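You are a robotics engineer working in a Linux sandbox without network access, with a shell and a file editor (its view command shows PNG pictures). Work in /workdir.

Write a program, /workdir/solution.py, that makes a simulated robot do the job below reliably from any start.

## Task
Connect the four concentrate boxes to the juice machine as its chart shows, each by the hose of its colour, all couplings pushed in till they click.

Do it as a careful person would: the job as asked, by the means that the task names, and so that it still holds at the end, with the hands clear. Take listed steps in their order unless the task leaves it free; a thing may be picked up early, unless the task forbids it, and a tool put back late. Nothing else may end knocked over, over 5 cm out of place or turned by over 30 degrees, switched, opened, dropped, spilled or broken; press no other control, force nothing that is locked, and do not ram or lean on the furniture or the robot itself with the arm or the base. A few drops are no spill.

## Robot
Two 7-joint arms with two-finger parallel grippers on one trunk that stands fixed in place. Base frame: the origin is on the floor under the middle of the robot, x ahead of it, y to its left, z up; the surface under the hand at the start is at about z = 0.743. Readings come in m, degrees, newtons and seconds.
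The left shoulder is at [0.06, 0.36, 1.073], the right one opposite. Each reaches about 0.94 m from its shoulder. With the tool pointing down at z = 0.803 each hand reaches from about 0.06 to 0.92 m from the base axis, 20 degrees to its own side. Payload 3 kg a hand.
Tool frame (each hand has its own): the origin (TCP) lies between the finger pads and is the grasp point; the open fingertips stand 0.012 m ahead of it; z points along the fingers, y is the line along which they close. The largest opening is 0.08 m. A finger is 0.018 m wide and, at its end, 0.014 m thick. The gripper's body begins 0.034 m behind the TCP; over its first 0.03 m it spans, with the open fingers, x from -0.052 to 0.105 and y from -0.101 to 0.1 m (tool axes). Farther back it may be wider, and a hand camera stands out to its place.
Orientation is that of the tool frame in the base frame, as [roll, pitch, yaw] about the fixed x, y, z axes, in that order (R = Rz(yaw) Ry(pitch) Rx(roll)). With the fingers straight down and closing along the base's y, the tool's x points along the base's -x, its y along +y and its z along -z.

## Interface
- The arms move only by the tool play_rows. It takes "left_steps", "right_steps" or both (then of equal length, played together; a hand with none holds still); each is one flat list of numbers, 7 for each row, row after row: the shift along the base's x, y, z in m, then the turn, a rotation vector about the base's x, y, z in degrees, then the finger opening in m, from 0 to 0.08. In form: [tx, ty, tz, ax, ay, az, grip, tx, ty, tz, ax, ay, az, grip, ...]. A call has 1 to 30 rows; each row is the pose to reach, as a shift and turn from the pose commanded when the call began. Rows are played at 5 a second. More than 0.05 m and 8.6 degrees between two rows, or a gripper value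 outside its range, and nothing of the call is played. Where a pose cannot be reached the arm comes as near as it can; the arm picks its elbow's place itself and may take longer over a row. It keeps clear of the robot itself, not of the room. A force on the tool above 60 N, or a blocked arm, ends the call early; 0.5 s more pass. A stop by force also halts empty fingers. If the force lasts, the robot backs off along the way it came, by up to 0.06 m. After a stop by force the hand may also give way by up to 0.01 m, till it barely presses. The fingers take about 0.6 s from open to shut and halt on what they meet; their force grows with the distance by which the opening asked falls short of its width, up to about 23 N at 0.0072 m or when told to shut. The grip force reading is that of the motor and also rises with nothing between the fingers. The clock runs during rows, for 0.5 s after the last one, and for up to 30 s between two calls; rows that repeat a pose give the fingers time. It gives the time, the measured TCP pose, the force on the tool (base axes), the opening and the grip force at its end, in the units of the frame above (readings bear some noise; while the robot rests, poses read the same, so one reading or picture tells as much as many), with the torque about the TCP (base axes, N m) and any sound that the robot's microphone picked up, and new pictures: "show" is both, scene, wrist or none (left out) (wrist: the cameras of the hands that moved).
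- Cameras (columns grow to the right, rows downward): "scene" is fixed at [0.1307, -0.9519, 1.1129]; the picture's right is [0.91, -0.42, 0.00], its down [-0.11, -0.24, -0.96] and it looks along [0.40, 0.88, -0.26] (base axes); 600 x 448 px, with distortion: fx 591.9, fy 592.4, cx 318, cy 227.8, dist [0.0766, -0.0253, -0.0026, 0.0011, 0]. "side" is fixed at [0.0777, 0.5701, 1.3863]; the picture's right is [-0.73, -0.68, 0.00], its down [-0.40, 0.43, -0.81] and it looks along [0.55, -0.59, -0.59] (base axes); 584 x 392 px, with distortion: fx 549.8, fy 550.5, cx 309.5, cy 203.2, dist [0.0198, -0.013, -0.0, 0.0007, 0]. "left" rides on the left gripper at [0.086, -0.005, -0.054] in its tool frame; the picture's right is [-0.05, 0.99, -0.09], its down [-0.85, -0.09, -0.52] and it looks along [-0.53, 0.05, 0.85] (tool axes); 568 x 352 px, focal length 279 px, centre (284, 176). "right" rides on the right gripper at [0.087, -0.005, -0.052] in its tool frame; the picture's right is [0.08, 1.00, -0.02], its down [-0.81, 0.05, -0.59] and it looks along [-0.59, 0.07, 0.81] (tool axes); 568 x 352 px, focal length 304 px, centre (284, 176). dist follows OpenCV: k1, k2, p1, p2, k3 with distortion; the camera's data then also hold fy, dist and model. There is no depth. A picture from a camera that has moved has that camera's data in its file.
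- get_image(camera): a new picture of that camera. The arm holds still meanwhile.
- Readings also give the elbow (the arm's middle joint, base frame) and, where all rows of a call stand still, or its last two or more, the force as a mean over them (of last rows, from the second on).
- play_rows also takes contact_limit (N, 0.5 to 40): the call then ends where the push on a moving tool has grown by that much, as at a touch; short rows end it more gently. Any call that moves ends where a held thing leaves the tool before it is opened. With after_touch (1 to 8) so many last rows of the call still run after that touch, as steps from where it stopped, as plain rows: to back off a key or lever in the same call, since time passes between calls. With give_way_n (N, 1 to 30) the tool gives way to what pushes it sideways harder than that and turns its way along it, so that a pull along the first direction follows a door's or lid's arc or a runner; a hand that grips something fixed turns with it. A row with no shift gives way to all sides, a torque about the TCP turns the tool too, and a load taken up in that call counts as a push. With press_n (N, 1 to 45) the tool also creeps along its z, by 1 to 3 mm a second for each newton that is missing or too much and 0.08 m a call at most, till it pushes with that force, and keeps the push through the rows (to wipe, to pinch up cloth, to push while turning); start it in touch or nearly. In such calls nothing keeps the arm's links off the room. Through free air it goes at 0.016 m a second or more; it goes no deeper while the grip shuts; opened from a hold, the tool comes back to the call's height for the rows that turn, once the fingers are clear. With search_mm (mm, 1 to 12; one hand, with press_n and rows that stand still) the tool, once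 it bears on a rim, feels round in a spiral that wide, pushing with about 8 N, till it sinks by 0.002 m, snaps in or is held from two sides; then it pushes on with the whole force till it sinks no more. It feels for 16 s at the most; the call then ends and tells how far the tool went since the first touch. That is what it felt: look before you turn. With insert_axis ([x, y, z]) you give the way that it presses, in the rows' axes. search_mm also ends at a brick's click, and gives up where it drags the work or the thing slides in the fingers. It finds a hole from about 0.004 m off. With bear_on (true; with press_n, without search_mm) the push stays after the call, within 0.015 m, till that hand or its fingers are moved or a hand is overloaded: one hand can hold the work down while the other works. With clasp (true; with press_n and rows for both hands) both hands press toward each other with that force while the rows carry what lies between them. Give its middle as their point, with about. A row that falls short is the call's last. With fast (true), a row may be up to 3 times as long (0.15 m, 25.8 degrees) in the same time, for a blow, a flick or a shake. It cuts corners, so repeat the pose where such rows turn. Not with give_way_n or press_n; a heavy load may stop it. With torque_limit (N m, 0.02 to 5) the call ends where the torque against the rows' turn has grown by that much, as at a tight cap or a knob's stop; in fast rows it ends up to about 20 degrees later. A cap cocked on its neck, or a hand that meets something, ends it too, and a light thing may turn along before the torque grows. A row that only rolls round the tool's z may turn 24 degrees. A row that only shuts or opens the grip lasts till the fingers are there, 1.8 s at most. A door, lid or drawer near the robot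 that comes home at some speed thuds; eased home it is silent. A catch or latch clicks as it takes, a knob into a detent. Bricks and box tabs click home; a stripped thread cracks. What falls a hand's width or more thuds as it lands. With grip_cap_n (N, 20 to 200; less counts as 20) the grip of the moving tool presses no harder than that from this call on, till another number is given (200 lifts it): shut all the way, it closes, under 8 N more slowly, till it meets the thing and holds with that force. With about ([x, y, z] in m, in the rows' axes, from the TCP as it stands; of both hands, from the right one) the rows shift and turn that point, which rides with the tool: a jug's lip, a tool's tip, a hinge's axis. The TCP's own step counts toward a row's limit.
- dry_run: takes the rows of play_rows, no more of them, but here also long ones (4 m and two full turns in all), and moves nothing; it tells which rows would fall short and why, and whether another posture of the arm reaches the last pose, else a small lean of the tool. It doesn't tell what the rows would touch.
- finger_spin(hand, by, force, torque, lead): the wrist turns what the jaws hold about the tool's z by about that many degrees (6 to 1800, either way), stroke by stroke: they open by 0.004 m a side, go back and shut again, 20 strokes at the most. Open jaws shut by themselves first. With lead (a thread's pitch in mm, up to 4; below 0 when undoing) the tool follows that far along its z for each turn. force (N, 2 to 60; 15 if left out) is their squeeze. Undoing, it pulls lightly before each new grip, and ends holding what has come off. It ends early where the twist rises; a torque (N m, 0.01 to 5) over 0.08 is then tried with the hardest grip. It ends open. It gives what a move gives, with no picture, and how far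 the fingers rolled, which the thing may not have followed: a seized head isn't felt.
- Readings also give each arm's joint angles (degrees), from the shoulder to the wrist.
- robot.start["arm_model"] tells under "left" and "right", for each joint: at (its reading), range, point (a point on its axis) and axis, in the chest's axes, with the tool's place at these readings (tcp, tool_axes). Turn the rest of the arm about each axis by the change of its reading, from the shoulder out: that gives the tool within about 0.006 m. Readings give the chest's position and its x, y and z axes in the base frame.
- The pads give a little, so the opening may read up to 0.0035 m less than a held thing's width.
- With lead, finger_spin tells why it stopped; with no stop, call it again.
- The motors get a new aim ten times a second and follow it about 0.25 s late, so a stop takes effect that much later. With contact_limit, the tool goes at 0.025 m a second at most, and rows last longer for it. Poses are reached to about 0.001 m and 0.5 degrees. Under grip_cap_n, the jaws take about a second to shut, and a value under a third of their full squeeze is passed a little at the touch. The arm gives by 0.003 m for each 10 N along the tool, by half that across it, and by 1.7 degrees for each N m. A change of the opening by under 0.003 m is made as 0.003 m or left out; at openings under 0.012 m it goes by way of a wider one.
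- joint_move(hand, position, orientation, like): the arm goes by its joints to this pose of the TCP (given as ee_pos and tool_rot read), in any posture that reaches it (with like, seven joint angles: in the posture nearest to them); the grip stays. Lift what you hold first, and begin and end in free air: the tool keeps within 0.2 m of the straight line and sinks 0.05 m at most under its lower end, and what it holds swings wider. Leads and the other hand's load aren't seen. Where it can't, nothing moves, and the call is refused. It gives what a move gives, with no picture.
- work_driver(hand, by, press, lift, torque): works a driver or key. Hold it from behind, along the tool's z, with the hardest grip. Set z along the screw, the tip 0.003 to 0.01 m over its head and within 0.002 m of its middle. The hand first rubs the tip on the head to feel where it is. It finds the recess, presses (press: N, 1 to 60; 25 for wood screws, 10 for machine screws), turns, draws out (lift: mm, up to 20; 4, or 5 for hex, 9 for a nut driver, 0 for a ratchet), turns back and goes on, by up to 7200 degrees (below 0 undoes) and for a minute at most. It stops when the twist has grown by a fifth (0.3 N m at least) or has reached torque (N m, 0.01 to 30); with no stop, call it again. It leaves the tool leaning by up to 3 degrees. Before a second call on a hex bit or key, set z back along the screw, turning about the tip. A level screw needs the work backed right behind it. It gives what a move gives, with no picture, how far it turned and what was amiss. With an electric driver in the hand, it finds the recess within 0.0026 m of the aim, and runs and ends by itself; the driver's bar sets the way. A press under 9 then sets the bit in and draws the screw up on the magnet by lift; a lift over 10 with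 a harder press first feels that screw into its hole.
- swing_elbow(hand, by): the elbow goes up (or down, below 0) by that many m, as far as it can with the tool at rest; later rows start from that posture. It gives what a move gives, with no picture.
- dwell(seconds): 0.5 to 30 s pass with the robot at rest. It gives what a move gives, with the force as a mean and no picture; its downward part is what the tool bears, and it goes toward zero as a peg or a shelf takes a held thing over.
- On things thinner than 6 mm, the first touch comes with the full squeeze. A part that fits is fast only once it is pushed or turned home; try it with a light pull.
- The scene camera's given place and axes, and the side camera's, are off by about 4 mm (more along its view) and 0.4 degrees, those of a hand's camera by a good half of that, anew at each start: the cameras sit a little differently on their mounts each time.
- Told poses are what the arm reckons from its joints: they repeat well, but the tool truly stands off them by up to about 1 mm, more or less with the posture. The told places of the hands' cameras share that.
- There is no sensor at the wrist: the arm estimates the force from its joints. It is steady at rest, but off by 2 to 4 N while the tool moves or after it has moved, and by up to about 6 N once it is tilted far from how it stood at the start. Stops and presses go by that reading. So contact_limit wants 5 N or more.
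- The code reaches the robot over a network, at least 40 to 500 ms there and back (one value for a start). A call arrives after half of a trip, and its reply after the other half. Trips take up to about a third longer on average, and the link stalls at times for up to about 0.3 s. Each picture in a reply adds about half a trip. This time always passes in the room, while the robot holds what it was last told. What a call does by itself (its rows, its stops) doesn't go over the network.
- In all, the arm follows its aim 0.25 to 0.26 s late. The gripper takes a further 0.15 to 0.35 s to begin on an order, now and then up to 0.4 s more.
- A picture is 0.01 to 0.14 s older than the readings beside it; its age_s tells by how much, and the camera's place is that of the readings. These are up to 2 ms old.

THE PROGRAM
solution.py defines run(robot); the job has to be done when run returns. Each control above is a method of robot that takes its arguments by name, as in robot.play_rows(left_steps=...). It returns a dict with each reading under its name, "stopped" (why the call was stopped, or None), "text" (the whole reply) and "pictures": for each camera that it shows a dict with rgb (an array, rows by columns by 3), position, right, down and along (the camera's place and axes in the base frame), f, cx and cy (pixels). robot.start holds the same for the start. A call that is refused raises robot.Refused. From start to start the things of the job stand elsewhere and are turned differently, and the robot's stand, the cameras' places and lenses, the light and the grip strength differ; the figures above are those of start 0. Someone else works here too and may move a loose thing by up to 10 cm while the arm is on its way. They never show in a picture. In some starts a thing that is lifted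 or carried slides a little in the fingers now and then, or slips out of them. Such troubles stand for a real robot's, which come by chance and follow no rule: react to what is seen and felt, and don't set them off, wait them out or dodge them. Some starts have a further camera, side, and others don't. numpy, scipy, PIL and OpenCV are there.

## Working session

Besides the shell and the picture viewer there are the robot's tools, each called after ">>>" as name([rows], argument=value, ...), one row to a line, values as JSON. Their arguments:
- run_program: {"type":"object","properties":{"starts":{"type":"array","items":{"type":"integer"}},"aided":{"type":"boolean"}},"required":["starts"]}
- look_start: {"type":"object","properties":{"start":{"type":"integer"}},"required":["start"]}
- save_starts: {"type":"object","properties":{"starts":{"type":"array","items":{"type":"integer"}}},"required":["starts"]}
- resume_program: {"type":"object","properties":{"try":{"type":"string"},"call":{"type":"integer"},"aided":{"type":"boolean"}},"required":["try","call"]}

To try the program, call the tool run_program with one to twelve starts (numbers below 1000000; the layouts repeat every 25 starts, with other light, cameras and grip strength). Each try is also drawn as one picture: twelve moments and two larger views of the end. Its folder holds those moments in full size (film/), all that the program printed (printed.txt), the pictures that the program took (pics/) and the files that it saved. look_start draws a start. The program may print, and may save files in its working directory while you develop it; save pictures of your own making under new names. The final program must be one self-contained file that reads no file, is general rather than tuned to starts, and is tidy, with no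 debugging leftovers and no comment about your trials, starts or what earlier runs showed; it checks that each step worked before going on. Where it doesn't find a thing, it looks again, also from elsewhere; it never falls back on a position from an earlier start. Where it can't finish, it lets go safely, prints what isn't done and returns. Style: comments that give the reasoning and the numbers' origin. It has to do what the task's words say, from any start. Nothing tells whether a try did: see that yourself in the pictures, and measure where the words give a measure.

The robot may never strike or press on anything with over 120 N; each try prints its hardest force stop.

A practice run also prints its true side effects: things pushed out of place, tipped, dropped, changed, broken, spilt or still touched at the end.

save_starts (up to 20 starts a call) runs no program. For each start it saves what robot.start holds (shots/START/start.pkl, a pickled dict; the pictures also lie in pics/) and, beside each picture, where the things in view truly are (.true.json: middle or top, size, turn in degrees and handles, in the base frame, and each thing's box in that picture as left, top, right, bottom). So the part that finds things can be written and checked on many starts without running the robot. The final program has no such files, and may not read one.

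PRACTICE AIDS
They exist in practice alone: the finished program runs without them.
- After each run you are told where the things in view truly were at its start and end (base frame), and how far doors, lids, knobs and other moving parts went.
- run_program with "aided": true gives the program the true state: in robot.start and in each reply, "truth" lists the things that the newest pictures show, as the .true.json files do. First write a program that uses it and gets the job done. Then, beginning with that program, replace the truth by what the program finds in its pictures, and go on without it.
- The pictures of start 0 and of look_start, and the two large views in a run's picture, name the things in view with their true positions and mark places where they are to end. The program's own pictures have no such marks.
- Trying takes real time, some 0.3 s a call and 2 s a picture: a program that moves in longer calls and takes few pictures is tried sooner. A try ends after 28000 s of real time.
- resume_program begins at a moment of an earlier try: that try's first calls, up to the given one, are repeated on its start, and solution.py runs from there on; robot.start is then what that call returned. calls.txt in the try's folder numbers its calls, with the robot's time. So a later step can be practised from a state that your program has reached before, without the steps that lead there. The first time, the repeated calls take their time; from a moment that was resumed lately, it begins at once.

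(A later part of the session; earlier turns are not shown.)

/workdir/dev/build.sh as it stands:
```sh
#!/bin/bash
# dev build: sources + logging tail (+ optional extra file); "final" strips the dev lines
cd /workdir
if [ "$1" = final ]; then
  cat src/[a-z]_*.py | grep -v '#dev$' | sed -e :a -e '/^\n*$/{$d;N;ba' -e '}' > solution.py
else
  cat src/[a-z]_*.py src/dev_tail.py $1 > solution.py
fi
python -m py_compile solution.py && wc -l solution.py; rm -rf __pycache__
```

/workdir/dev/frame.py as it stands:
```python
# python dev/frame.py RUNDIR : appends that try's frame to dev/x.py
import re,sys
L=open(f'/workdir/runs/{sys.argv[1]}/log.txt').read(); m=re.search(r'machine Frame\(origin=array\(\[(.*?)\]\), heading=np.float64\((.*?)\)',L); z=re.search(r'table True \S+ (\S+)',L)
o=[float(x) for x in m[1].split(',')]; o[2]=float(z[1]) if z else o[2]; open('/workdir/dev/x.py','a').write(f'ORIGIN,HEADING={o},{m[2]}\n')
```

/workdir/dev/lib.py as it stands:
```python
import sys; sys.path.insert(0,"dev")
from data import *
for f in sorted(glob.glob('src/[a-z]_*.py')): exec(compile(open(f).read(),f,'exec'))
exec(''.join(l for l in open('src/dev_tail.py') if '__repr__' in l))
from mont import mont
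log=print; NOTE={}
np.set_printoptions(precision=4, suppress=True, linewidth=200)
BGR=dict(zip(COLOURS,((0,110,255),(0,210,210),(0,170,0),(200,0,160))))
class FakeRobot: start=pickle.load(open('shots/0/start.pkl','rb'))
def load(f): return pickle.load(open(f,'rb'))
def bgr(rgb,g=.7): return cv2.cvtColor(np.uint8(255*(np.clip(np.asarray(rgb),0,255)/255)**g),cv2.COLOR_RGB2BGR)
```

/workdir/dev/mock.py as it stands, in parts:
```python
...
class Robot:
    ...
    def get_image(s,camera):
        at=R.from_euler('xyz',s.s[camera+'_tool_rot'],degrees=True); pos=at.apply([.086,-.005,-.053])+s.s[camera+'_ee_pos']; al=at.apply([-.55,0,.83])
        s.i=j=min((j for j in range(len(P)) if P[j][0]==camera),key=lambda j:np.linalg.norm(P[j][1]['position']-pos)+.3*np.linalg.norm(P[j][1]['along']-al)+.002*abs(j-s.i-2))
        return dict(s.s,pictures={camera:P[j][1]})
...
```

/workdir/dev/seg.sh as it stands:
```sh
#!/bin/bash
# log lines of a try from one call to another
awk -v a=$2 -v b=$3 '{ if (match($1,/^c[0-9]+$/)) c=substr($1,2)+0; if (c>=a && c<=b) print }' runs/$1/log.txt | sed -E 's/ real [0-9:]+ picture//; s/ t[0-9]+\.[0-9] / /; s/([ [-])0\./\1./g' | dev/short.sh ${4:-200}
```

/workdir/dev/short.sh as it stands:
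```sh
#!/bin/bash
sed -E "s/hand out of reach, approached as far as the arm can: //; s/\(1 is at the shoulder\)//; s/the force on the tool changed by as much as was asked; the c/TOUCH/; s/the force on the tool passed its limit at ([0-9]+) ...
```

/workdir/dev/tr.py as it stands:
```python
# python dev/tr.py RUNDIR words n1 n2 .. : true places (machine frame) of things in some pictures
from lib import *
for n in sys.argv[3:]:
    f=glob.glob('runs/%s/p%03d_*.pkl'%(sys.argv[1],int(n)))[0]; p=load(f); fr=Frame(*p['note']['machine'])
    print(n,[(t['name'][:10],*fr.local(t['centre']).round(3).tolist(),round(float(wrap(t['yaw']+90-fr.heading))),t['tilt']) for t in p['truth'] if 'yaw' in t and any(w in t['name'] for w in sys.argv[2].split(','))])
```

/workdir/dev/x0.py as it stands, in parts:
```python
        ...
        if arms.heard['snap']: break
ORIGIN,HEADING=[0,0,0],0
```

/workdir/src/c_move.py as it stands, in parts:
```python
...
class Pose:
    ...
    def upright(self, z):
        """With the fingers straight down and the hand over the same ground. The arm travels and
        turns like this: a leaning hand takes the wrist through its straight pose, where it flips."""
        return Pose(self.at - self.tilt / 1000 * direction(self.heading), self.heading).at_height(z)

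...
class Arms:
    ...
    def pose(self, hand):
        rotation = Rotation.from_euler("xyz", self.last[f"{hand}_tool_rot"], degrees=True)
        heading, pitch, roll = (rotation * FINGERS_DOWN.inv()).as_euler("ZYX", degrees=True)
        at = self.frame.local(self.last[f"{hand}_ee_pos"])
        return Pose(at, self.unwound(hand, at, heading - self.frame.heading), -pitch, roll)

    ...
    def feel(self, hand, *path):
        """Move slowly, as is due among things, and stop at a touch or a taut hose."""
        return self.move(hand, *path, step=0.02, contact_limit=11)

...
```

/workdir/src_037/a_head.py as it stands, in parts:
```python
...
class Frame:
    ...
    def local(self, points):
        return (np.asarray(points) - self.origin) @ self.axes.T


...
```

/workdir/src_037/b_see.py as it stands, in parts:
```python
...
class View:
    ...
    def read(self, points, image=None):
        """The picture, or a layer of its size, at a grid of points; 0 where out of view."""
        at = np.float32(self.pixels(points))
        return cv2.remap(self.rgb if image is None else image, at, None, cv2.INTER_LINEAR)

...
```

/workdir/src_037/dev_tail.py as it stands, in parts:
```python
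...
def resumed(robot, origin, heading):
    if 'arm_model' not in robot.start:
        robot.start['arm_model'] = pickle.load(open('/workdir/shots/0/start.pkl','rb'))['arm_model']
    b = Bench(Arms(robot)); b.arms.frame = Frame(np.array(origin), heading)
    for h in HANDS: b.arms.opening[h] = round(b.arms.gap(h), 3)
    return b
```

```bash
cd /workdir && dev/sum.sh 026_start406 | cut -c1-330; dev/seg.sh 026_start406 143 158 130 | grep -v "^couplings\|hold"; python dev/tr.py 026_start406 "grape,purple coup" 26 27 28 29 30 31 2>&1 | cut -c1-200; dev/sum.sh 019_start315 | cut -c1-500;  dev/seg.sh 019_start315 239 251 130 | grep -v "^couplings\|hold"; dev/seg.sh 037_start612 310 323 130 | grep -v "^couplings\|hold"
```

```text
== runs/026_start406 real 15:16:47 real 15:27:55  untwist 4 reach 0
Po Pp Po Py Pg Py | c106 gb Lfree | c121 pb R - + | c143 pm Rfree unseen {purple/box} | c156 pb Lfree TAKE!
 c143 p021_right
 filled .00 .00 .00 .00 .00 .00 .00 .26*
NEXT purple/machine right (-.061 .092 .0154 h29 t30) -> (-.271 .072 .0154 h112 t30)
 c144 r [-.0874 .078 .2494] 29 0 0 F [1.0,-.5,-.4] g .0797 J 5 -3 65 10 
 c144 l [-.3358 .5489 .4553] 0 -0 0 F [3.5,-1.8,-.9] g .08 J -24 -14 82 -16 
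 c145 p022_right
closer purple/machine ['0.93 -.028 .166 69']
GRIP right (-.060 .093 .0154 h29 t30) -> (-.270 .093 .0154 h111 t30)
 c146 r [-.0855 .078 .2505] 29 -0 -0 F [.5,-.4,.5] g .0586 J 5 -3 66 10 
 c146 l [-.3347 .5477 .4559] 0 -0 0 F [2.5,.6,.7] g .08 J -24 -14 82 -16 
 c147 r [-.06 .0926 .0402] 29 30 -0 F [2.2,1.3,.6] g .0586 J -5 -8 3 18 {cl11} 
 c148 r [-.0589 .0927 .0155] 29 30 0 F [1.4,.6,1.8] g .0586 J -6 -8 2 19 {cl7} 
 c149 r [-.0595 .0924 .0151] 29 30 -0 F [1.3,-1.0,.2] g .0056 J -6 -8 1 19 
 c150 r [-.2583 .0644 .1157] 111 -0 0 F [.1,1.5,-.9] g .0056 J 21 -15 38 -53 {cl11} 
 c151 r [-.266 .0868 .0489] 111 27 -0 F [1.6,-2.6,2.1] g .0056 J 40 0 15 -76 {cl11} TOUCH 
 c152 r [-.269 .0899 .0493] 111 26 0 F [-.1,1.0,.2] g .0592 J 39 0 16 -75 
 c153 r [-.2589 .0649 .3099] 111 -0 -0 F [-.1,-1.1,.0] g .0592 J 27 -4 61 -60 {cl11} 
 c154 l [-.2812 .2751 .4364] -0 -7 -0 F [2.9,1.5,-2.0] g .08 J -1 0 85 10 
 c154 r [-.2808 -.2653 .437 ] 0 -7 0 F [-.7,-.2,1.6] g .08 J 11 6 85 9 
 c155 p023_left
 c156 p024_right
 filled .00 .00 .00 .00 .00 .00 .00 .00*
NOTE unseen {purple/box}
NEXT purple/box left (-.059 -.128 .0154 h-8 t30) -> (-.269 -.208 .0154 h-73 t30)
 c157 l [-.0888 -.1231 .2508] -8 0 0 F [2.3,.7,-.2] g .08 J 12 -9 71 35 
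 c157 r [-.3169 -.5519 .4559] 0 -0 -0 F [2.2,.8,.3] g .08 J -13 -7 81 -21 
 c158 p025_left
GRIP left (-.059 -.128 .0154 h-8 t30) -> (-.269 -.208 .0154 h-73 t30)
26 [('purple cou', -0.249, 0.08, 0.01, 117, 89), ('purple cou', 0.027, -0.252, 0.175, 80, 30)]
27 [('purple cou', -0.249, 0.08, 0.01, 117, 89), ('purple cou', 0.027, -0.252, 0.175, 80, 30)]
28 [('purple cou', -0.249, 0.08, 0.01, 117, 89), ('purple cou', 0.027, -0.252, 0.175, 80, 30)]
29 [('purple cou', -0.249, 0.08, 0.01, 117, 89), ('purple cou', 0.027, -0.252, 0.175, 80, 30)]
30 [('purple cou', -0.249, 0.08, 0.01, 117, 89), ('purple cou', 0.027, -0.252, 0.175, 80, 30)]
31 [('purple cou', -0.249, 0.08, 0.01, 117, 89), ('purple cou', 0.027, -0.252, 0.175, 80, 30)]
== runs/019_start315 real 10:34:23 real 10:51:49  untwist 5 reach 0
Po Pp Pg Py Py Py Py Py Py Py Py Py | c133 yb R + | c153 ym Rfree | c167 ym Rfree | c181 ym R - - + | c200 pm R + | c219 pb Rfree | c235 pb Rfree unseen {yellow/box} | c252 pb Rfree unseen {yellow/box} | c268 om Rfree TAKE!
 c239 p053_right
closer purple/box ['0.86 -.102 -.373 -63']
GRIP right (-.102 -.373 .0202 h-63 t5) -> (-.212 -.373 .0202 h-96 t5)
 c240 r [-.1039 -.368 .2497] -63 0 0 F [1.7,-1.0,.8] g .0338 J -9 4 57 53 
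 c240 l [-.3522 .601 .4503] 0 -0 -0 F [-.9,-1.0,.5] g .0799 J -16 -8 81 -17 
 c241 r [-.1015 -.3741 .0461] -63 5 -0 F [-1.1,1.2,1.5] g .0338 J -10 4 33 54 {cl11} 
 c242 r [-.102 -.3726 .0189] -63 5 -0 F [-.7,-.3,2.4] g .0338 J -9 4 30 54 {cl7} 
 c243 r [-.102 -.3726 .019 ] -63 5 -0 F [-.4,-.2,2.6] g .0173 J -9 4 30 54 
 c244 r [-.1706 -.3679 .0521] -85 -0 0 F [4.8,.6,1.3] g .0173 J -11 12 29 68 {cl11} TOUCH 
 c245 r [-.1709 -.3678 .0514] -85 -0 0 F [5.2,.0,1.3] g .0173 J -11 12 29 68 {cl11} 
 c246 r [-.1693 -.3681 .0279] -85 -0 0 F [4.9,-.4,2.5] g .0173 J -10 13 27 67 {cl7} 
 c247 r [-.1687 -.3683 .0282] -85 -0 0 F [-.1,.6,1.6] g .0342 J -10 13 27 67 
 c248 r [-.1687 -.3547 .2327] -84 -0 -2 F [17.6,27.7,-30.9] g .0371 J -15 4 53 74 MISS .022 
 c249 l [-.2828 .2748 .4376] 0 -7 0 F [.1,.1,1.0] g .0799 J 10 4 85 17 
 c249 r [-.2831 -.2786 .4529] -1 -7 1 F [1.0,1.6,.9] g .0799 J -11 0 87 3 MISS .021 
 untwist right [-11.4 -.9]
 c250 r [-.2809 -.2653 .437 ] 0 -7 -0 F [1.2,.6,2.5] g .0799 J 2 0 85 1 
 c251 p054_left
 c310 p059_right
closer green/machine ['0.86 -.174 -.253 -105']
GRIP right (-.174 -.253 .0202 h75 t5) -> (-.249 -.213 .0202 h32 t5)
 c311 r [-.1753 -.2581 .2499] 75 -0 -0 F [-.1,.4,-2.2] g .0346 J -2 0 46 -61 
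 c311 l [-.3482 .5768 .4628] 0 0 -0 F [.9,-.4,.7] g .08 J -38 -24 87 -9 
 c312 r [-.1739 -.2527 .0454] 75 5 0 F [.1,1.1,-2.8] g .0346 J 5 12 11 -73 {cl11} 
 c313 r [-.1733 -.253 .0207] 75 5 0 F [-2.9,-.6,-2.9] g .0346 J 6 12 8 -74 {cl7} 
 c314 r [-.1736 -.2532 .0207] 75 5 -0 F [-2.7,-1.0,-3.9] g .0173 J 6 11 8 -74 ['IN -0 -12']
 c315 r [-.2217 -.2331 .1002] 47 0 0 F [2.4,.0,-4.2] g .0173 J -4 1 19 -31 {cl11} TOUCH ['IN -0 -12']
 c316 r [-.1762 -.2572 .0994] 74 -0 -0 F [-1.4,1.6,-3.8] g .0173 J -2 0 22 -61 {cl11} ['IN -1 -12']
 c317 r [-.1733 -.2535 .0456] 75 5 -0 F [.0,1.5,-.3] g .0173 J 5 11 11 -73 {cl11} ['IN -1 -12']
 c318 r [-.174 -.2526 .0224] 75 5 -0 F [-.1,1.8,-1.3] g .0173 J 6 11 8 -73 {cl7} ['IN -0 -12']
 c319 r [-.1741 -.2527 .0224] 75 5 0 F [.8,1.4,-1.1] g .0342 J 7 12 9 -74 
 c320 r [-.176 -.2576 .3099] 75 -0 -0 F [.7,1.4,-3.0] g .0342 J -5 -2 55 -60 {cl11} 
 c321 l [-.2818 .2748 .4367] 0 -7 0 F [.4,.2,1.1] g .08 J -16 -5 84 18 
 c321 r [-.2813 -.2651 .4368] 0 -7 -0 F [1.0,.2,-3.1] g .08 J 5 4 86 11 
 c322 p060_left
 c323 p061_right
 filled .90* .81* .98* .58* .00 .81* .75* .75*
NEXT green/machine right (-.170 -.246 .0202 h90 t5) -> (-.260 -.206 .0202 h70 t5)
```

```bash
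cd /workdir && cat > dev/x.py <<'E'
def show(arms, tag):
    l = arms.last
    print(tag, l['clock'], [(arms.frame.local(t['centre']).round(3).tolist(), t.get('yaw'), t.get('tilt')) for t in l.get('truth') or [] if t['name'].startswith(('purple', 'grape'))][2:], [x for x in l['text'].split('\n') if 'heard' in x])
    return any(t['name'].startswith('grape') and (t['tilt'] or t['yaw'] != -91) for t in l['truth'])
def run(robot):
    b = resumed(robot, ORIGIN, HEADING); arms = b.arms
    for s in (.5, 2, 10):
        arms.last = robot.dwell(seconds=s)
        if show(arms, 'dwell'): return
    for z in (.025, .04, .06, .08, .1):
        arms.feel('left', arms.pose('left').upright(z))
        if show(arms, z): return
E
python dev/frame.py 037_start406; dev/build.sh dev/x.py
```

```text
1579 solution.py
```

>>> resume_program(try="037_start406", call=214, aided=true)

```text
start 406: the program ran to its end; ended at 819 s after 7 calls; force stops 0; side effects: ju grape box tipped; ju grape box was pushed out of place; ju grape hose is still touched; picture: runs/044_start406/film.png
truly, at the start (base frame, m): orange hose middle [0.613, -0.057, 0.749]; orange coupling middle [0.613, 0.229, 0.753], turned 172.0 degrees; orange coupling middle [0.613, -0.343, 0.753], turned 141.0 degrees; green hose middle [0.483, -0.097, 0.751]; green coupling middle [0.424, 0.175, 0.753], turned -13.0 degrees; green coupling middle [0.481, -0.382, 0.753], turned 158.0 degrees; purple hose middle [0.623, -0.136, 0.751]; purple coupling middle [0.69, 0.142, 0.753], turned 157.0 degrees; purple coupling middle [0.575, -0.418, 0.753], turned 2.0 degrees; yellow hose middle [0.494, 0.002, 0.75]; yellow coupling middle [0.51, 0.285, 0.753], turned -2.0 degrees; yellow coupling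 middle [0.518, -0.274, 0.754], turned -74.0 degrees; apple concentrate box middle [0.746, 0.27, 0.839], turned -64.0 degrees; grape concentrate box middle [0.746, -0.248, 0.839], turned -99.0 degrees; orange concentrate box middle [0.753, 0.471, 0.839], turned -29.0 degrees; pineapple concentrate box middle [0.783, -0.461, 0.839], turned -122.0 degrees
truly, at the end (base frame, m): orange hose middle [0.591, 0.209, 0.758]; orange coupling middle [0.711, 0.415, 0.794], turned 64.0 degrees; orange coupling middle [0.615, -0.066, 0.753], turned -167.0 degrees; green hose middle [0.48, -0.1, 0.751]; green coupling middle [0.424, 0.175, 0.753], turned -158.0 degrees; green coupling middle [0.481, -0.385, 0.753], turned 175.0 degrees; purple hose middle [0.642, -0.09, 0.894]; purple coupling middle [0.712, 0.084, 0.794], turned 90.0 degrees; purple coupling middle [0.754, -0.265, 0.91], turned 2.0 degrees; yellow hose middle [0.492, -0.003, 0.75]; yellow coupling middle [0.53, 0.278, 0.753], turned 167.0 degrees; yellow coupling middle [0.519, -0.28, 0.754], turned -72.0 degrees; apple concentrate box middle [0.804, 0.303, 0.839], turned -90.0 degrees; grape concentrate box middle [0.847, -0.263, 0.867], turned -88.0 degrees
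dwell 799.1 [([-0.01, -0.254, 0.049], -123.0, 90), ([0.082, -0.253, 0.094], -91.0, 0)] []
dwell 802.0 [([-0.01, -0.254, 0.049], -123.0, 90), ([0.082, -0.253, 0.094], -91.0, 0)] []
dwell 812.8 [([-0.01, -0.254, 0.049], -123.0, 90), ([0.082, -0.253, 0.094], -91.0, 0)] []
0.025 814.1 [([-0.01, -0.254, 0.049], -123.0, 90), ([0.082, -0.253, 0.094], -91.0, 0)] []
0.04 815.6 [([-0.01, -0.254, 0.049], -123.0, 90), ([0.082, -0.253, 0.094], -91.0, 0)] []
0.06 817.2 [([-0.01, -0.254, 0.049], -124.0, 90), ([0.082, -0.253, 0.094], -91.0, 0)] []
0.08 818.9 [([-0.005, -0.266, 0.108], 1.0, 71), ([0.098, -0.258, 0.117], -87.0, 21)] []
```

```bash
cd /workdir && python - <<'E'
s=open('/workdir/dev/x.py').read()
a=s.index("    for s in (.5"); b=s.index("ORIGIN,HEADING=")
s=s[:a]+"""    for z in (.05, .06, .064, .068, .072, .076, .08, .09, .1):
        arms.feel('left', arms.pose('left').upright(z))
        if show(arms, (z, arms.last['left_force'])): break
        for cam in ('left', 'right'):
            cv2.imwrite('my_%s.png' % cam, np.uint8(robot.get_image(camera=cam)['pictures'][cam]['rgb'])[::-1, ::-1, ::-1])
        robot.get_image(camera='side')
"""+s[b:]
open('/workdir/dev/x.py','w').write(s)
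E
dev/build.sh dev/x.py
```

```text
1579 solution.py
```

>>> resume_program(try="037_start406", call=214, aided=true)

```text
start 406: the program ran to its end; ended at 808 s after 13 calls; force stops 0; side effects: ju grape box was pushed out of place; picture: runs/045_start406/film.png
truly, at the start (base frame, m): orange hose middle [0.613, -0.057, 0.749]; orange coupling middle [0.613, 0.229, 0.753], turned 172.0 degrees; orange coupling middle [0.613, -0.343, 0.753], turned 141.0 degrees; green hose middle [0.483, -0.097, 0.751]; green coupling middle [0.424, 0.175, 0.753], turned -13.0 degrees; green coupling middle [0.481, -0.382, 0.753], turned 158.0 degrees; purple hose middle [0.623, -0.136, 0.751]; purple coupling middle [0.69, 0.142, 0.753], turned 157.0 degrees; purple coupling middle [0.575, -0.418, 0.753], turned 2.0 degrees; yellow hose middle [0.494, 0.002, 0.75]; yellow coupling middle [0.51, 0.285, 0.753], turned -2.0 degrees; yellow coupling middle [0.518, -0.274, 0.754], turned -74.0 degrees; apple concentrate box middle [0.746, 0.27, 0.839], turned -64.0 degrees; grape concentrate box middle [0.746, -0.248, 0.839], turned -99.0 degrees; orange concentrate box middle [0.753, 0.471, 0.839], turned -29.0 degrees; pineapple concentrate box middle [0.783, -0.461, 0.839], turned -122.0 degrees
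truly, at the end (base frame, m): orange hose middle [0.592, 0.208, 0.758]; orange coupling middle [0.711, 0.415, 0.794], turned 77.0 degrees; orange coupling middle [0.614, -0.067, 0.753], turned -167.0 degrees; green hose middle [0.463, -0.091, 0.751]; green coupling middle [0.424, 0.186, 0.753], turned -157.0 degrees; green coupling middle [0.471, -0.374, 0.753], turned -170.0 degrees; purple hose middle [0.547, -0.133, 0.787]; purple coupling middle [0.711, 0.083, 0.794], turned 85.0 degrees; purple coupling middle [0.494, -0.337, 0.794], turned -124.0 degrees; yellow hose middle [0.478, 0.017, 0.75]; yellow coupling middle [0.533, 0.293, 0.753], turned 172.0 degrees; yellow coupling middle [0.469, -0.256, 0.754], turned -80.0 degrees; grape concentrate box middle [0.57, -0.282, 0.839], turned -54.0 degrees; apple concentrate box middle [0.804, 0.303, 0.839], turned -90.0 degrees
(0.05, [2.1, -1.7, -0.6]) 800.1 [([-0.01, -0.254, 0.049], -123.0, 90), ([0.082, -0.253, 0.094], -91.0, 0)] []
(0.06, [2.1, -1.7, -0.6]) 802.7 [([-0.01, -0.254, 0.049], -124.0, 90), ([0.082, -0.253, 0.094], -91.0, 0)] []
(0.064, [2.2, -1.9, -0.3]) 805.3 [([-0.01, -0.254, 0.049], -124.0, 90), ([0.082, -0.253, 0.094], -91.0, 0)] []
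(0.068, [2.3, -1.7, -0.6]) 807.9 [([-0.173, -0.371, 0.049], -109.0, 92), ([-0.119, -0.296, 0.094], -36.0, 0)] []
```

```bash
cd /workdir && dev/build.sh >/dev/null; ls runs/045_start406 runs/045_start406/pics runs/045_start406/film | tr '\n' ' '; python -c "
from PIL import Image; import glob
d='/workdir/runs/045_start406/'
a=Image.open(d+'my_left.png'); b=Image.open(sorted(glob.glob(d+'pics/*side*.png'))[-1])
c=Image.new('RGB',(a.width+b.width,max(a.height,b.height))); c.paste(a,(0,0)); c.paste(b,(a.width,0)); c.save('/workdir/view/a.png')"
```

```text
runs/045_start406: calls.txt film film.png log.txt my_left.png my_right.png pics printed.txt solution.py  runs/045_start406/film: 00_796s.png 01_796s.png 02_796s.png 03_796s.png 04_796s.png 05_796s.png 06_808s.png 07_808s.png 08_808s.png 09_808s.png 10_808s.png 11_808s.png  runs/045_start406/pics: 260_left.json 260_left.png 261_right.json 261_right.png 262_side.json 262_side.png 264_left.json 264_left.png 265_right.json 265_right.png 266_side.json 266_side.png 268_left.json 268_left.png 269_right.json 269_right.png 270_side.json 270_side.png 
```

View /workdir/view/a.png

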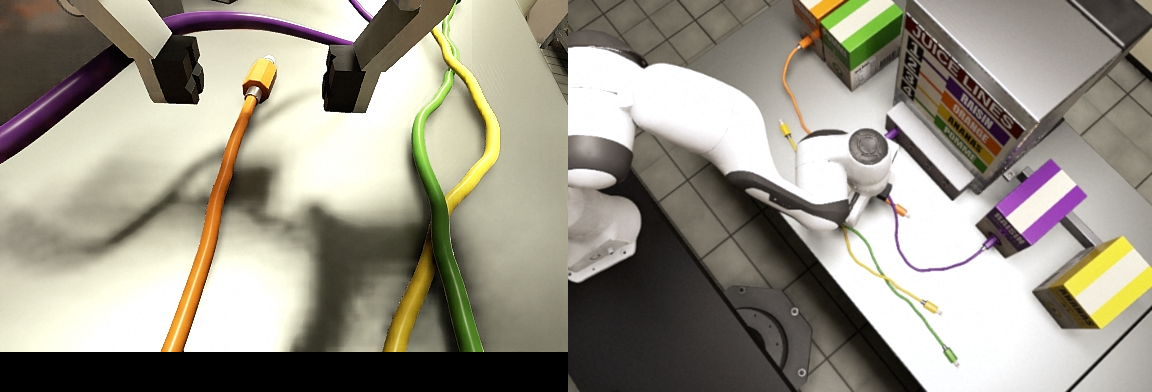

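>>> run_program(starts=[700,701,702,704,711,713,715,718,719,720,721,723], aided=true)

```text
start 700: the program ran to its end; ended at 1130 s after 311 calls; force stops 1, the hardest at 60 N; side effects: none; picture: runs/046_start700/film.png
truly, at the start (base frame, m): orange hose middle [0.599, -0.037, 0.75]; orange coupling middle [0.561, 0.244, 0.752], turned -8.0 degrees; orange coupling middle [0.662, -0.317, 0.752], turned 170.0 degrees; green hose middle [0.582, -0.024, 0.75]; green coupling middle [0.525, 0.256, 0.752], turned 169.0 degrees; green coupling middle [0.677, -0.291, 0.753], turned -65.0 degrees; purple hose middle [0.573, -0.128, 0.747]; purple coupling middle [0.568, 0.156, 0.752], turned 156.0 degrees; purple coupling middle [0.596, -0.41, 0.752], turned -172.0 degrees; yellow hose middle [0.496, -0.23, 0.747]; yellow coupling middle [0.527, 0.05, 0.752], turned 179.0 degrees; yellow coupling middle [0.538, -0.495, 0.752], turned -150.0 degrees; apple concentrate box middle [0.732, 0.131, 0.838], turned -83.0 degrees; orange concentrate box middle [0.746, 0.329, 0.838], turned -46.0 degrees; grape concentrate box middle [0.778, -0.325, 0.838], turned -93.0 degrees; pineapple concentrate box middle [0.806, -0.492, 0.838], turned -111.0 degrees
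truly, at the end (base frame, m): orange hose middle [0.597, 0.155, 0.783]; orange coupling middle [0.675, 0.38, 0.793], turned 158.0 degrees; orange coupling middle [0.711, -0.056, 0.793], turned 94.0 degrees; green hose middle [0.565, -0.043, 0.764]; green coupling middle [0.672, 0.121, 0.793], turned 76.0 degrees; green coupling middle [0.72, -0.172, 0.793], turned -121.0 degrees; purple hose middle [0.595, -0.179, 0.765]; purple coupling middle [0.706, 0.001, 0.793], turned -85.0 degrees; purple coupling middle [0.735, -0.329, 0.793], turned 156.0 degrees; yellow hose middle [0.623, -0.324, 0.774]; yellow coupling middle [0.716, -0.114, 0.793], turned -35.0 degrees; yellow coupling middle [0.749, -0.515, 0.793], turned -139.0 degrees

start 701: the program ran to its end; ended at 2517 s after 696 calls; force stops 1, the hardest at 60 N; side effects: none; picture: runs/046_start701/film.png
truly, at the start (base frame, m): orange hose middle [0.636, -0.13, 0.739]; orange coupling middle [0.62, 0.156, 0.744], turned 164.0 degrees; orange coupling middle [0.626, -0.416, 0.744], turned 119.0 degrees; green hose middle [0.491, -0.177, 0.742]; green coupling middle [0.451, 0.102, 0.744], turned 177.0 degrees; green coupling middle [0.442, -0.452, 0.744], turned -27.0 degrees; purple hose middle [0.645, -0.128, 0.742]; purple coupling middle [0.551, 0.127, 0.744], turned 6.0 degrees; purple coupling middle [0.579, -0.376, 0.744], turned -138.0 degrees; yellow hose middle [0.529, -0.069, 0.739]; yellow coupling middle [0.521, 0.213, 0.744], turned -23.0 degrees; yellow coupling middle [0.456, -0.34, 0.744], turned 136.0 degrees; apple concentrate box middle [0.773, 0.094, 0.83], turned -80.0 degrees; orange concentrate box middle [0.785, 0.311, 0.83], turned -55.0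 degrees; grape concentrate box middle [0.751, -0.346, 0.83], turned -96.0 degrees; pineapple concentrate box middle [0.72, -0.512, 0.83], turned -57.0 degrees
truly, at the end (base frame, m): orange hose middle [0.602, 0.084, 0.755]; orange coupling middle [0.743, 0.242, 0.784], turned -8.0 degrees; orange coupling middle [0.713, -0.084, 0.784], turned -178.0 degrees; green hose middle [0.555, -0.075, 0.767]; green coupling middle [0.724, 0.113, 0.784], turned 87.0 degrees; green coupling middle [0.419, -0.303, 0.752], turned 62.0 degrees; purple hose middle [0.57, -0.182, 0.772]; purple coupling middle [0.718, -0.027, 0.785], turned -94.0 degrees; purple coupling middle [0.661, -0.312, 0.785], turned 24.0 degrees; yellow hose middle [0.564, -0.266, 0.758]; yellow coupling middle [0.707, -0.142, 0.785], turned -81.0 degrees; yellow coupling middle [0.673, -0.45, 0.784], turned -157.0 degrees; grape concentrate box middle [0.751, -0.333, 0.83], turned -103.0 degrees; pineapple concentrate box middle [0.765, -0.458, 0.83], turned -95.0 degrees
Not done: the green hose isn't connected to the machine.

start 702: the program ran to its end; ended at 847 s after 238 calls; force stops 0; side effects: none; picture: runs/046_start702/film.png
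truly, at the start (base frame, m): orange hose middle [0.596, -0.114, 0.74]; orange coupling middle [0.66, 0.157, 0.744], turned -49.0 degrees; orange coupling middle [0.579, -0.398, 0.744], turned -13.0 degrees; green hose middle [0.44, -0.266, 0.74]; green coupling middle [0.46, 0.017, 0.744], turned 118.0 degrees; green coupling middle [0.421, -0.549, 0.744], turned -172.0 degrees; purple hose middle [0.545, -0.283, 0.742]; purple coupling middle [0.557, -0.018, 0.745], turned -66.0 degrees; purple coupling middle [0.509, -0.555, 0.744], turned -161.0 degrees; yellow hose middle [0.492, -0.168, 0.74]; yellow coupling middle [0.509, 0.117, 0.744], turned 143.0 degrees; yellow coupling middle [0.474, -0.454, 0.744], turned 167.0 degrees; apple concentrate box middle [0.758, 0.029, 0.83], turned -79.0 degrees; grape concentrate box middle [0.721, -0.494, 0.83], turned -102.0 degrees; orange concentrate box middle [0.811, 0.193, 0.83], turned -64.0 degrees; pineapple concentrate box middle [0.728, -0.643, 0.83], turned -106.0 degrees
truly, at the end (base frame, m): orange hose middle [0.632, 0.031, 0.76]; orange coupling middle [0.748, 0.238, 0.785], turned 26.0 degrees; orange coupling middle [0.695, -0.197, 0.785], turned -97.0 degrees; green hose middle [0.582, -0.128, 0.759]; green coupling middle [0.724, 0.039, 0.785], turned -78.0 degrees; green coupling middle [0.682, -0.313, 0.785], turned -88.0 degrees; purple hose middle [0.561, -0.304, 0.758]; purple coupling middle [0.702, -0.14, 0.785], turned -107.0 degrees; purple coupling middle [0.662, -0.487, 0.785], turned -127.0 degrees; yellow hose middle [0.553, -0.439, 0.761]; yellow coupling middle [0.689, -0.255, 0.785], turned -96.0 degrees; yellow coupling middle [0.642, -0.641, 0.785], turned -163.0 degrees

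start 704: the program ran to its end; ended at 1417 s after 406 calls; force stops 0; side effects: none; picture: runs/046_start704/film.png
truly, at the start (base frame, m): orange hose middle [0.543, 0.112, 0.746]; orange coupling middle [0.493, 0.393, 0.75], turned -176.0 degrees; orange coupling middle [0.558, -0.173, 0.75], turned 101.0 degrees; green hose middle [0.385, 0.025, 0.746]; green coupling middle [0.402, 0.307, 0.75], turned -172.0 degrees; green coupling middle [0.447, -0.241, 0.75], turned -158.0 degrees; purple hose middle [0.505, 0.014, 0.746]; purple coupling middle [0.481, 0.297, 0.75], turned 165.0 degrees; purple coupling middle [0.561, -0.26, 0.75], turned -158.0 degrees; yellow hose middle [0.588, 0.056, 0.746]; yellow coupling middle [0.549, 0.338, 0.75], turned -176.0 degrees; yellow coupling middle [0.667, -0.214, 0.75], turned -145.0 degrees; grape concentrate box middle [0.727, -0.109, 0.836], turned -104.0 degrees; pineapple concentrate box middle [0.749, -0.284, 0.836], turned -118.0 degrees; apple concentrate box middle [0.705, 0.347, 0.836], turned -72.0 degrees; orange concentrate box middle [0.641, 0.52, 0.836], turned -71.0 degrees
truly, at the end (base frame, m): orange hose middle [0.515, 0.315, 0.768]; orange coupling middle [0.61, 0.516, 0.791], turned -161.0 degrees; orange coupling middle [0.651, 0.14, 0.791], turned 108.0 degrees; green hose middle [0.515, 0.157, 0.766]; green coupling middle [0.623, 0.337, 0.791], turned 17.0 degrees; green coupling middle [0.664, 0.024, 0.791], turned -109.0 degrees; purple hose middle [0.543, 0.005, 0.761]; purple coupling middle [0.645, 0.197, 0.791], turned -90.0 degrees; purple coupling middle [0.683, -0.135, 0.791], turned 158.0 degrees; yellow hose middle [0.585, -0.14, 0.772];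 yellow coupling middle [0.658, 0.082, 0.791], turned 177.0 degrees; yellow coupling middle [0.704, -0.34, 0.791], turned 22.0 degrees

start 711: the program ran to its end; ended at 885 s after 251 calls; force stops 0; side effects: ju grape box tipped; ju grape box was pushed out of place; picture: runs/046_start711/film.png
truly, at the start (base frame, m): orange hose middle [0.648, 0.017, 0.75]; orange coupling middle [0.619, 0.302, 0.755], turned 169.0 degrees; orange coupling middle [0.699, -0.263, 0.755], turned 172.0 degrees; green hose middle [0.469, -0.143, 0.75]; green coupling middle [0.544, 0.123, 0.755], turned -30.0 degrees; green coupling middle [0.529, -0.401, 0.755], turned -144.0 degrees; purple hose middle [0.603, -0.114, 0.75]; purple coupling middle [0.612, 0.171, 0.755], turned 12.0 degrees; purple coupling middle [0.627, -0.399, 0.755], turned 88.0 degrees; yellow hose middle [0.564, 0.033, 0.75]; yellow coupling middle [0.519, 0.314, 0.755], turned -178.0 degrees; yellow coupling middle [0.599, -0.25, 0.755], turned -171.0 degrees; apple concentrate box middle [0.804, 0.18, 0.841], turned -72.0 degrees; grape concentrate box middle [0.848, -0.239, 0.841], turned -90.0 degrees; orange concentrate box middle [0.787, 0.34, 0.841], turned -95.0 degrees; pineapple concentrate box middle [0.825, -0.446, 0.841], turned -81.0 degrees
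truly, at the end (base frame, m): orange hose middle [0.652, 0.164, 0.77]; orange coupling middle [0.771, 0.352, 0.795], turned -88.0 degrees; orange coupling middle [0.774, 0.006, 0.795], turned -90.0 degrees; green hose middle [0.469, -0.143, 0.75]; green coupling middle [0.544, 0.123, 0.755], turned 150.0 degrees; green coupling middle [0.529, -0.401, 0.755], turned -144.0 degrees; purple hose middle [0.878, -0.224, 0.869]; purple coupling middle [0.663, -0.282, 0.756], turned -78.0 degrees; purple coupling middle [1.029, -0.268, 0.959], turned 18.0 degrees; yellow hose middle [0.561, 0.026, 0.75]; yellow coupling middle [0.521, 0.308, 0.755], turned -166.0 degrees; yellow coupling middle [0.574, -0.26, 0.755], turned 178.0 degrees
Stopped: the four boxes can't be made out.
Not done: the yellow hose isn't connected to the machine.
Not done: the yellow hose isn't connected to the box.
Not done: the green hose isn't connected to the machine.
Not done: the green hose isn't connected to the box.
Not done: the purple hose isn't connected to the machine.

start 713: the program ran to its end; ended at 2234 s after 626 calls; force stops 7, the hardest at 60 N; side effects: none; picture: runs/046_start713/film.png
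truly, at the start (base frame, m): orange hose middle [0.707, -0.04, 0.753]; orange coupling middle [0.637, 0.232, 0.757], turned -167.0 degrees; orange coupling middle [0.703, -0.323, 0.757], turned 53.0 degrees; green hose middle [0.542, -0.249, 0.754]; green coupling middle [0.507, 0.034, 0.757], turned -160.0 degrees; green coupling middle [0.577, -0.532, 0.757], turned 15.0 degrees; purple hose middle [0.643, -0.152, 0.753]; purple coupling middle [0.651, 0.131, 0.757], turned 154.0 degrees; purple coupling middle [0.597, -0.434, 0.757], turned 153.0 degrees; yellow hose middle [0.553, -0.114, 0.754]; yellow coupling middle [0.533, 0.171, 0.757], turned 11.0 degrees; yellow coupling middle [0.58, -0.398, 0.757], turned -148.0 degrees; apple concentrate box middle [0.811, 0.106, 0.843], turned -89.0 degrees; grape concentrate box middle [0.829, -0.35, 0.843], turned -120.0 degrees; orange concentrate box middle [0.867, 0.353, 0.843], turned -64.0 degrees; pineapple concentrate box middle [0.826, -0.527, 0.843], turned -78.0 degrees
truly, at the end (base frame, m): orange hose middle [0.698, 0.116, 0.771]; orange coupling middle [0.787, 0.337, 0.798], turned -33.0 degrees; orange coupling middle [0.791, -0.099, 0.798], turned 146.0 degrees; green hose middle [0.665, -0.07, 0.772]; green coupling middle [0.791, 0.1, 0.798], turned 112.0 degrees; green coupling middle [0.792, -0.215, 0.798], turned -164.0 degrees; purple hose middle [0.667, -0.224, 0.774]; purple coupling middle [0.791, -0.041, 0.798], turned 11.0 degrees; purple coupling middle [0.792, -0.378, 0.798], turned -162.0 degrees; yellow hose middle [0.661, -0.263, 0.773]; yellow coupling middle [0.792, -0.157, 0.798], turned -63.0 degrees; yellow coupling middle [0.771, -0.465, 0.798], turned 88.0 degrees

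start 715: the program ran to its end; ended at 1573 s after 408 calls; force stops 0; side effects: none; picture: runs/046_start715/film.png
truly, at the start (base frame, m): orange hose middle [0.683, -0.029, 0.756]; orange coupling middle [0.663, 0.257, 0.759], turned 169.0 degrees; orange coupling middle [0.735, -0.309, 0.759], turned 22.0 degrees; green hose middle [0.492, 0.026, 0.754]; green coupling middle [0.463, 0.309, 0.759], turned 29.0 degrees; green coupling middle [0.588, -0.237, 0.759], turned -162.0 degrees; purple hose middle [0.619, -0.121, 0.754]; purple coupling middle [0.574, 0.159, 0.759], turned 7.0 degrees; purple coupling middle [0.723, -0.386, 0.759], turned 72.0 degrees; yellow hose middle [0.677, -0.095, 0.756]; yellow coupling middle [0.753, 0.172, 0.759], turned 178.0 degrees; yellow coupling middle [0.607, -0.361, 0.759], turned -11.0 degrees; grape concentrate box middle [0.853, -0.245, 0.845], turned -77.0 degrees; apple concentrate box middle [0.842, 0.225, 0.845], turned -69.0 degrees; orange concentrate box middle [0.832, 0.367, 0.845], turned -76.0 degrees; pineapple concentrate box middle [0.876, -0.472, 0.845], turned -112.0 degrees
truly, at the end (base frame, m): orange hose middle [0.645, 0.173, 0.773]; orange coupling middle [0.753, 0.365, 0.799], turned 20.0 degrees; orange coupling middle [0.775, 0.001, 0.799], turned -122.0 degrees; green hose middle [0.653, 0.07, 0.77]; green coupling middle [0.76, 0.241, 0.799], turned 11.0 degrees; green coupling middle [0.782, -0.115, 0.799], turned -147.0 degrees; purple hose middle [0.668, -0.11, 0.776]; purple coupling middle [0.772, 0.059, 0.8], turned -37.0 degrees; purple coupling middle [0.771, -0.25, 0.8], turned 0.0 degrees; yellow hose middle [0.685, -0.26, 0.77]; yellow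 coupling middle [0.779, -0.058, 0.799], turned -1.0 degrees; yellow coupling middle [0.798, -0.474, 0.799], turned -123.0 degrees

start 718: the program ran to its end; ended at 1299 s after 373 calls; force stops 0; side effects: ju apple a on the floor; ju apple b on the floor; picture: runs/046_start718/film.png
truly, at the start (base frame, m): orange hose middle [0.726, -0.05, 0.742]; orange coupling middle [0.761, 0.231, 0.746], turned 169.0 degrees; orange coupling middle [0.744, -0.323, 0.746], turned -161.0 degrees; green hose middle [0.522, -0.269, 0.742]; green coupling middle [0.551, 0.013, 0.746], turned 168.0 degrees; green coupling middle [0.466, -0.548, 0.746], turned 158.0 degrees; purple hose middle [0.651, -0.263, 0.744]; purple coupling middle [0.665, 0.022, 0.747], turned -92.0 degrees; purple coupling middle [0.636, -0.548, 0.746], turned -23.0 degrees; yellow hose middle [0.646, -0.106, 0.742]; yellow coupling middle [0.693, 0.16, 0.746], turned -170.0 degrees; yellow coupling middle [0.544, -0.367, 0.746], turned 170.0 degrees; apple concentrate box middle [0.884, 0.016, 0.832], turned -100.0 degrees; orange concentrate box middle [0.912, 0.202, 0.832], turned -97.0 degrees; pineapple concentrate box middle [0.765, -0.586, 0.832], turned -82.0 degrees; grape concentrate box middle [0.816, -0.443, 0.832], turned -91.0 degrees
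truly, at the end (base frame, m): orange hose middle [0.71, 0.023, 0.76]; orange coupling middle [0.847, 0.201, 0.787], turned 9.0 degrees; orange coupling middle [0.805, -0.166, 0.787], turned -140.0 degrees; green hose middle [0.565, 0.02, 0.003]; green coupling middle [0.371, 0.088, 0.007], turned 15.0 degrees; green coupling middle [0.494, -0.151, 0.007], turned -148.0 degrees; purple hose middle [0.669, -0.265, 0.758]; purple coupling middle [0.812, -0.108, 0.787], turned -1.0 degrees; purple coupling middle [0.774, -0.44, 0.787], turned -148.0 degrees; yellow hose middle [0.656, -0.385, 0.763]; yellow coupling middle [0.799, -0.224, 0.787], turned 6.0 degrees; yellow coupling middle [0.761, -0.565, 0.787], turned 130.0 degrees
Not done: the green hose isn't connected to the machine.
Not done: the green hose isn't connected to the box.

start 719: the program ran to its end; ended at 941 s after 267 calls; force stops 0; side effects: none; picture: runs/046_start719/film.png
truly, at the start (base frame, m): orange hose middle [0.677, 0.076, 0.752]; orange coupling middle [0.606, 0.348, 0.756], turned -167.0 degrees; orange coupling middle [0.668, -0.205, 0.756], turned 25.0 degrees; green hose middle [0.469, -0.013, 0.752]; green coupling middle [0.453, 0.273, 0.756], turned 85.0 degrees; green coupling middle [0.469, -0.299, 0.756], turned 119.0 degrees; purple hose middle [0.603, -0.085, 0.752]; purple coupling middle [0.643, 0.198, 0.756], turned 122.0 degrees; purple coupling middle [0.578, -0.368, 0.756], turned 165.0 degrees; yellow hose middle [0.576, -0.032, 0.752]; yellow coupling middle [0.591, 0.245, 0.756], turned 169.0 degrees; yellow coupling middle [0.499, -0.305, 0.756], turned 151.0 degrees; apple concentrate box middle [0.789, 0.185, 0.842],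 turned -111.0 degrees; grape concentrate box middle [0.793, -0.34, 0.842], turned -94.0 degrees; pineapple concentrate box middle [0.745, -0.507, 0.842], turned -124.0 degrees; orange concentrate box middle [0.824, 0.376, 0.842], turned -48.0 degrees
truly, at the end (base frame, m): orange hose middle [0.624, 0.152, 0.77]; orange coupling middle [0.754, 0.33, 0.797], turned -39.0 degrees; orange coupling middle [0.732, -0.028, 0.797], turned -177.0 degrees; green hose middle [0.599, 0.02, 0.769]; green coupling middle [0.727, 0.183, 0.797], turned 2.0 degrees; green coupling middle [0.724, -0.144, 0.797], turned -167.0 degrees; purple hose middle [0.608, -0.15, 0.767]; purple coupling middle [0.735, 0.03, 0.797], turned 9.0 degrees; purple coupling middle [0.714, -0.336, 0.797], turned -149.0 degrees; yellow hose middle [0.624, -0.304, 0.785]; yellow coupling middle [0.727, -0.086, 0.797], turned -92.0 degrees; yellow coupling middle [0.701, -0.532, 0.797], turned -147.0 degrees

start 720: the program ran to its end; ended at 1355 s after 373 calls; force stops 2, the hardest at 156 N; side effects: none; picture: runs/046_start720/film.png
truly, at the start (base frame, m): orange hose middle [0.679, 0.199, 0.743]; orange coupling middle [0.666, 0.483, 0.746], turned 175.0 degrees; orange coupling middle [0.726, -0.078, 0.746], turned -70.0 degrees; green hose middle [0.536, 0.132, 0.744]; green coupling middle [0.448, 0.398, 0.746], turned -84.0 degrees; green coupling middle [0.552, -0.136, 0.746], turned -30.0 degrees; purple hose middle [0.674, -0.019, 0.743]; purple coupling middle [0.614, 0.257, 0.746], turned -68.0 degrees; purple coupling middle [0.72, -0.298, 0.746], turned 67.0 degrees; yellow hose middle [0.587, 0.05, 0.743]; yellow coupling middle [0.477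, 0.313, 0.746], turned 113.0 degrees; yellow coupling middle [0.669, -0.223, 0.746], turned 159.0 degrees; grape concentrate box middle [0.867, -0.082, 0.832], turned -99.0 degrees; pineapple concentrate box middle [0.912, -0.302, 0.832], turned -73.0 degrees; apple concentrate box middle [0.781, 0.36, 0.832], turned -57.0 degrees
truly, at the end (base frame, m): orange hose middle [0.655, 0.353, 0.767]; orange coupling middle [0.728, 0.583, 0.786], turned 6.0 degrees; orange coupling middle [0.777, 0.16, 0.786], turned 162.0 degrees; green hose middle [0.674, 0.177, 0.783]; green coupling middle [0.75, 0.387, 0.786], turned 11.0 degrees; green coupling middle [0.791, 0.045, 0.787], turned 128.0 degrees; purple hose middle [0.603, 0.077, 0.759]; purple coupling middle [0.771, 0.218, 0.787], turned -84.0 degrees; purple coupling middle [0.681, -0.085, 0.786], turned -135.0 degrees; yellow hose middle [0.708, -0.122, 0.788]; yellow coupling middle [0.784, 0.103, 0.787], turned 166.0 degrees; yellow coupling middle [0.832, -0.326, 0.787], turned 106.0 degrees; grape concentrate box middle [0.776, -0.07, 0.832], turned -81.0 degrees

start 721: the program ran to its end; ended at 1234 s after 335 calls; force stops 0; side effects: none; picture: runs/046_start721/film.png
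truly, at the start (base frame, m): orange hose middle [0.641, -0.115, 0.745]; orange coupling middle [0.595, 0.157, 0.749], turned -68.0 degrees; orange coupling middle [0.657, -0.395, 0.748], turned 151.0 degrees; green hose middle [0.471, -0.178, 0.744]; green coupling middle [0.545, 0.088, 0.748], turned -27.0 degrees; green coupling middle [0.532, -0.436, 0.748], turned -153.0 degrees; purple hose middle [0.631, -0.234, 0.746]; purple coupling middle [0.718, 0.034, 0.748], turned -3.0 degrees; purple coupling middle [0.646, -0.503, 0.748], turned -160.0 degrees; yellow hose middle [0.585, 0.059, 0.744]; yellow coupling middle [0.548, 0.332, 0.748], turned -174.0 degrees; yellow coupling middle [0.517, -0.213, 0.748], turned 139.0 degrees; apple concentrate box middle [0.787, 0.171, 0.834], turned -92.0 degrees; orange concentrate box middle [0.81, 0.346, 0.834], turned -46.0 degrees; grape concentrate box middle [0.817, -0.307, 0.834], turned -105.0 degrees
truly, at the end (base frame, m): orange hose middle [0.662, 0.17, 0.762]; orange coupling middle [0.739, 0.397, 0.789], turned 0.0 degrees; orange coupling middle [0.753, -0.05, 0.789], turned -107.0 degrees; green hose middle [0.628, -0.007, 0.763]; green coupling middle [0.748, 0.171, 0.789], turned 22.0 degrees; green coupling middle [0.758, -0.166, 0.789], turned 179.0 degrees; purple hose middle [0.632, -0.164, 0.762]; purple coupling middle [0.752, 0.008, 0.789], turned 28.0 degrees; purple coupling middle [0.764, -0.319, 0.789], turned -141.0 degrees; yellow hose middle [0.637, -0.288, 0.764]; yellow coupling middle [0.756, -0.108, 0.789], turned 43.0 degrees; yellow coupling middle [0.767, -0.453, 0.789], turned 169.0 degrees

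start 723: the program ran to its end; ended at 1616 s after 416 calls; force stops 4, the hardest at 80 N; side effects: none; picture: runs/046_start723/film.png
truly, at the start (base frame, m): orange hose middle [0.723, 0.042, 0.748]; orange coupling middle [0.752, 0.328, 0.753], turned 136.0 degrees; orange coupling middle [0.713, -0.243, 0.753], turned 144.0 degrees; green hose middle [0.626, -0.095, 0.753]; green coupling middle [0.659, 0.183, 0.753], turned 171.0 degrees; green coupling middle [0.493, -0.335, 0.753], turned -38.0 degrees; purple hose middle [0.637, -0.217, 0.748]; purple coupling middle [0.674, 0.067, 0.753], turned 40.0 degrees; purple coupling middle [0.606, -0.5, 0.753], turned 158.0 degrees; yellow hose middle [0.61, -0.01, 0.749]; yellow coupling middle [0.565, 0.272, 0.753], turned 69.0 degrees; yellow coupling middle [0.645, -0.295, 0.754], turned -87.0 degrees; apple concentrate box middle [0.837, 0.098, 0.839], turned -73.0 degrees; orange concentrate box middle [0.871, 0.249, 0.839], turned -86.0 degrees; grape concentrate box middle [0.828, -0.35, 0.839], turned -128.0 degrees
truly, at the end (base frame, m): orange hose middle [0.663, 0.068, 0.77]; orange coupling middle [0.786, 0.242, 0.794], turned 21.0 degrees; orange coupling middle [0.794, -0.089, 0.794], turned 116.0 degrees; green hose middle [0.667, -0.053, 0.766]; green coupling middle [0.791, 0.119, 0.794], turned 91.0 degrees; green coupling middle [0.795, -0.205, 0.794], turned 91.0 degrees; purple hose middle [0.687, -0.232, 0.764]; purple coupling middle [0.793, -0.032, 0.794], turned -42.0 degrees; purple coupling middle [0.8, -0.421, 0.794], turned -160.0 degrees; yellow hose middle [0.699, -0.363, 0.776]; yellow coupling middle [0.795, -0.148, 0.794], turned -31.0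 degrees; yellow coupling middle [0.803, -0.573, 0.794], turned -171.0 degrees
```

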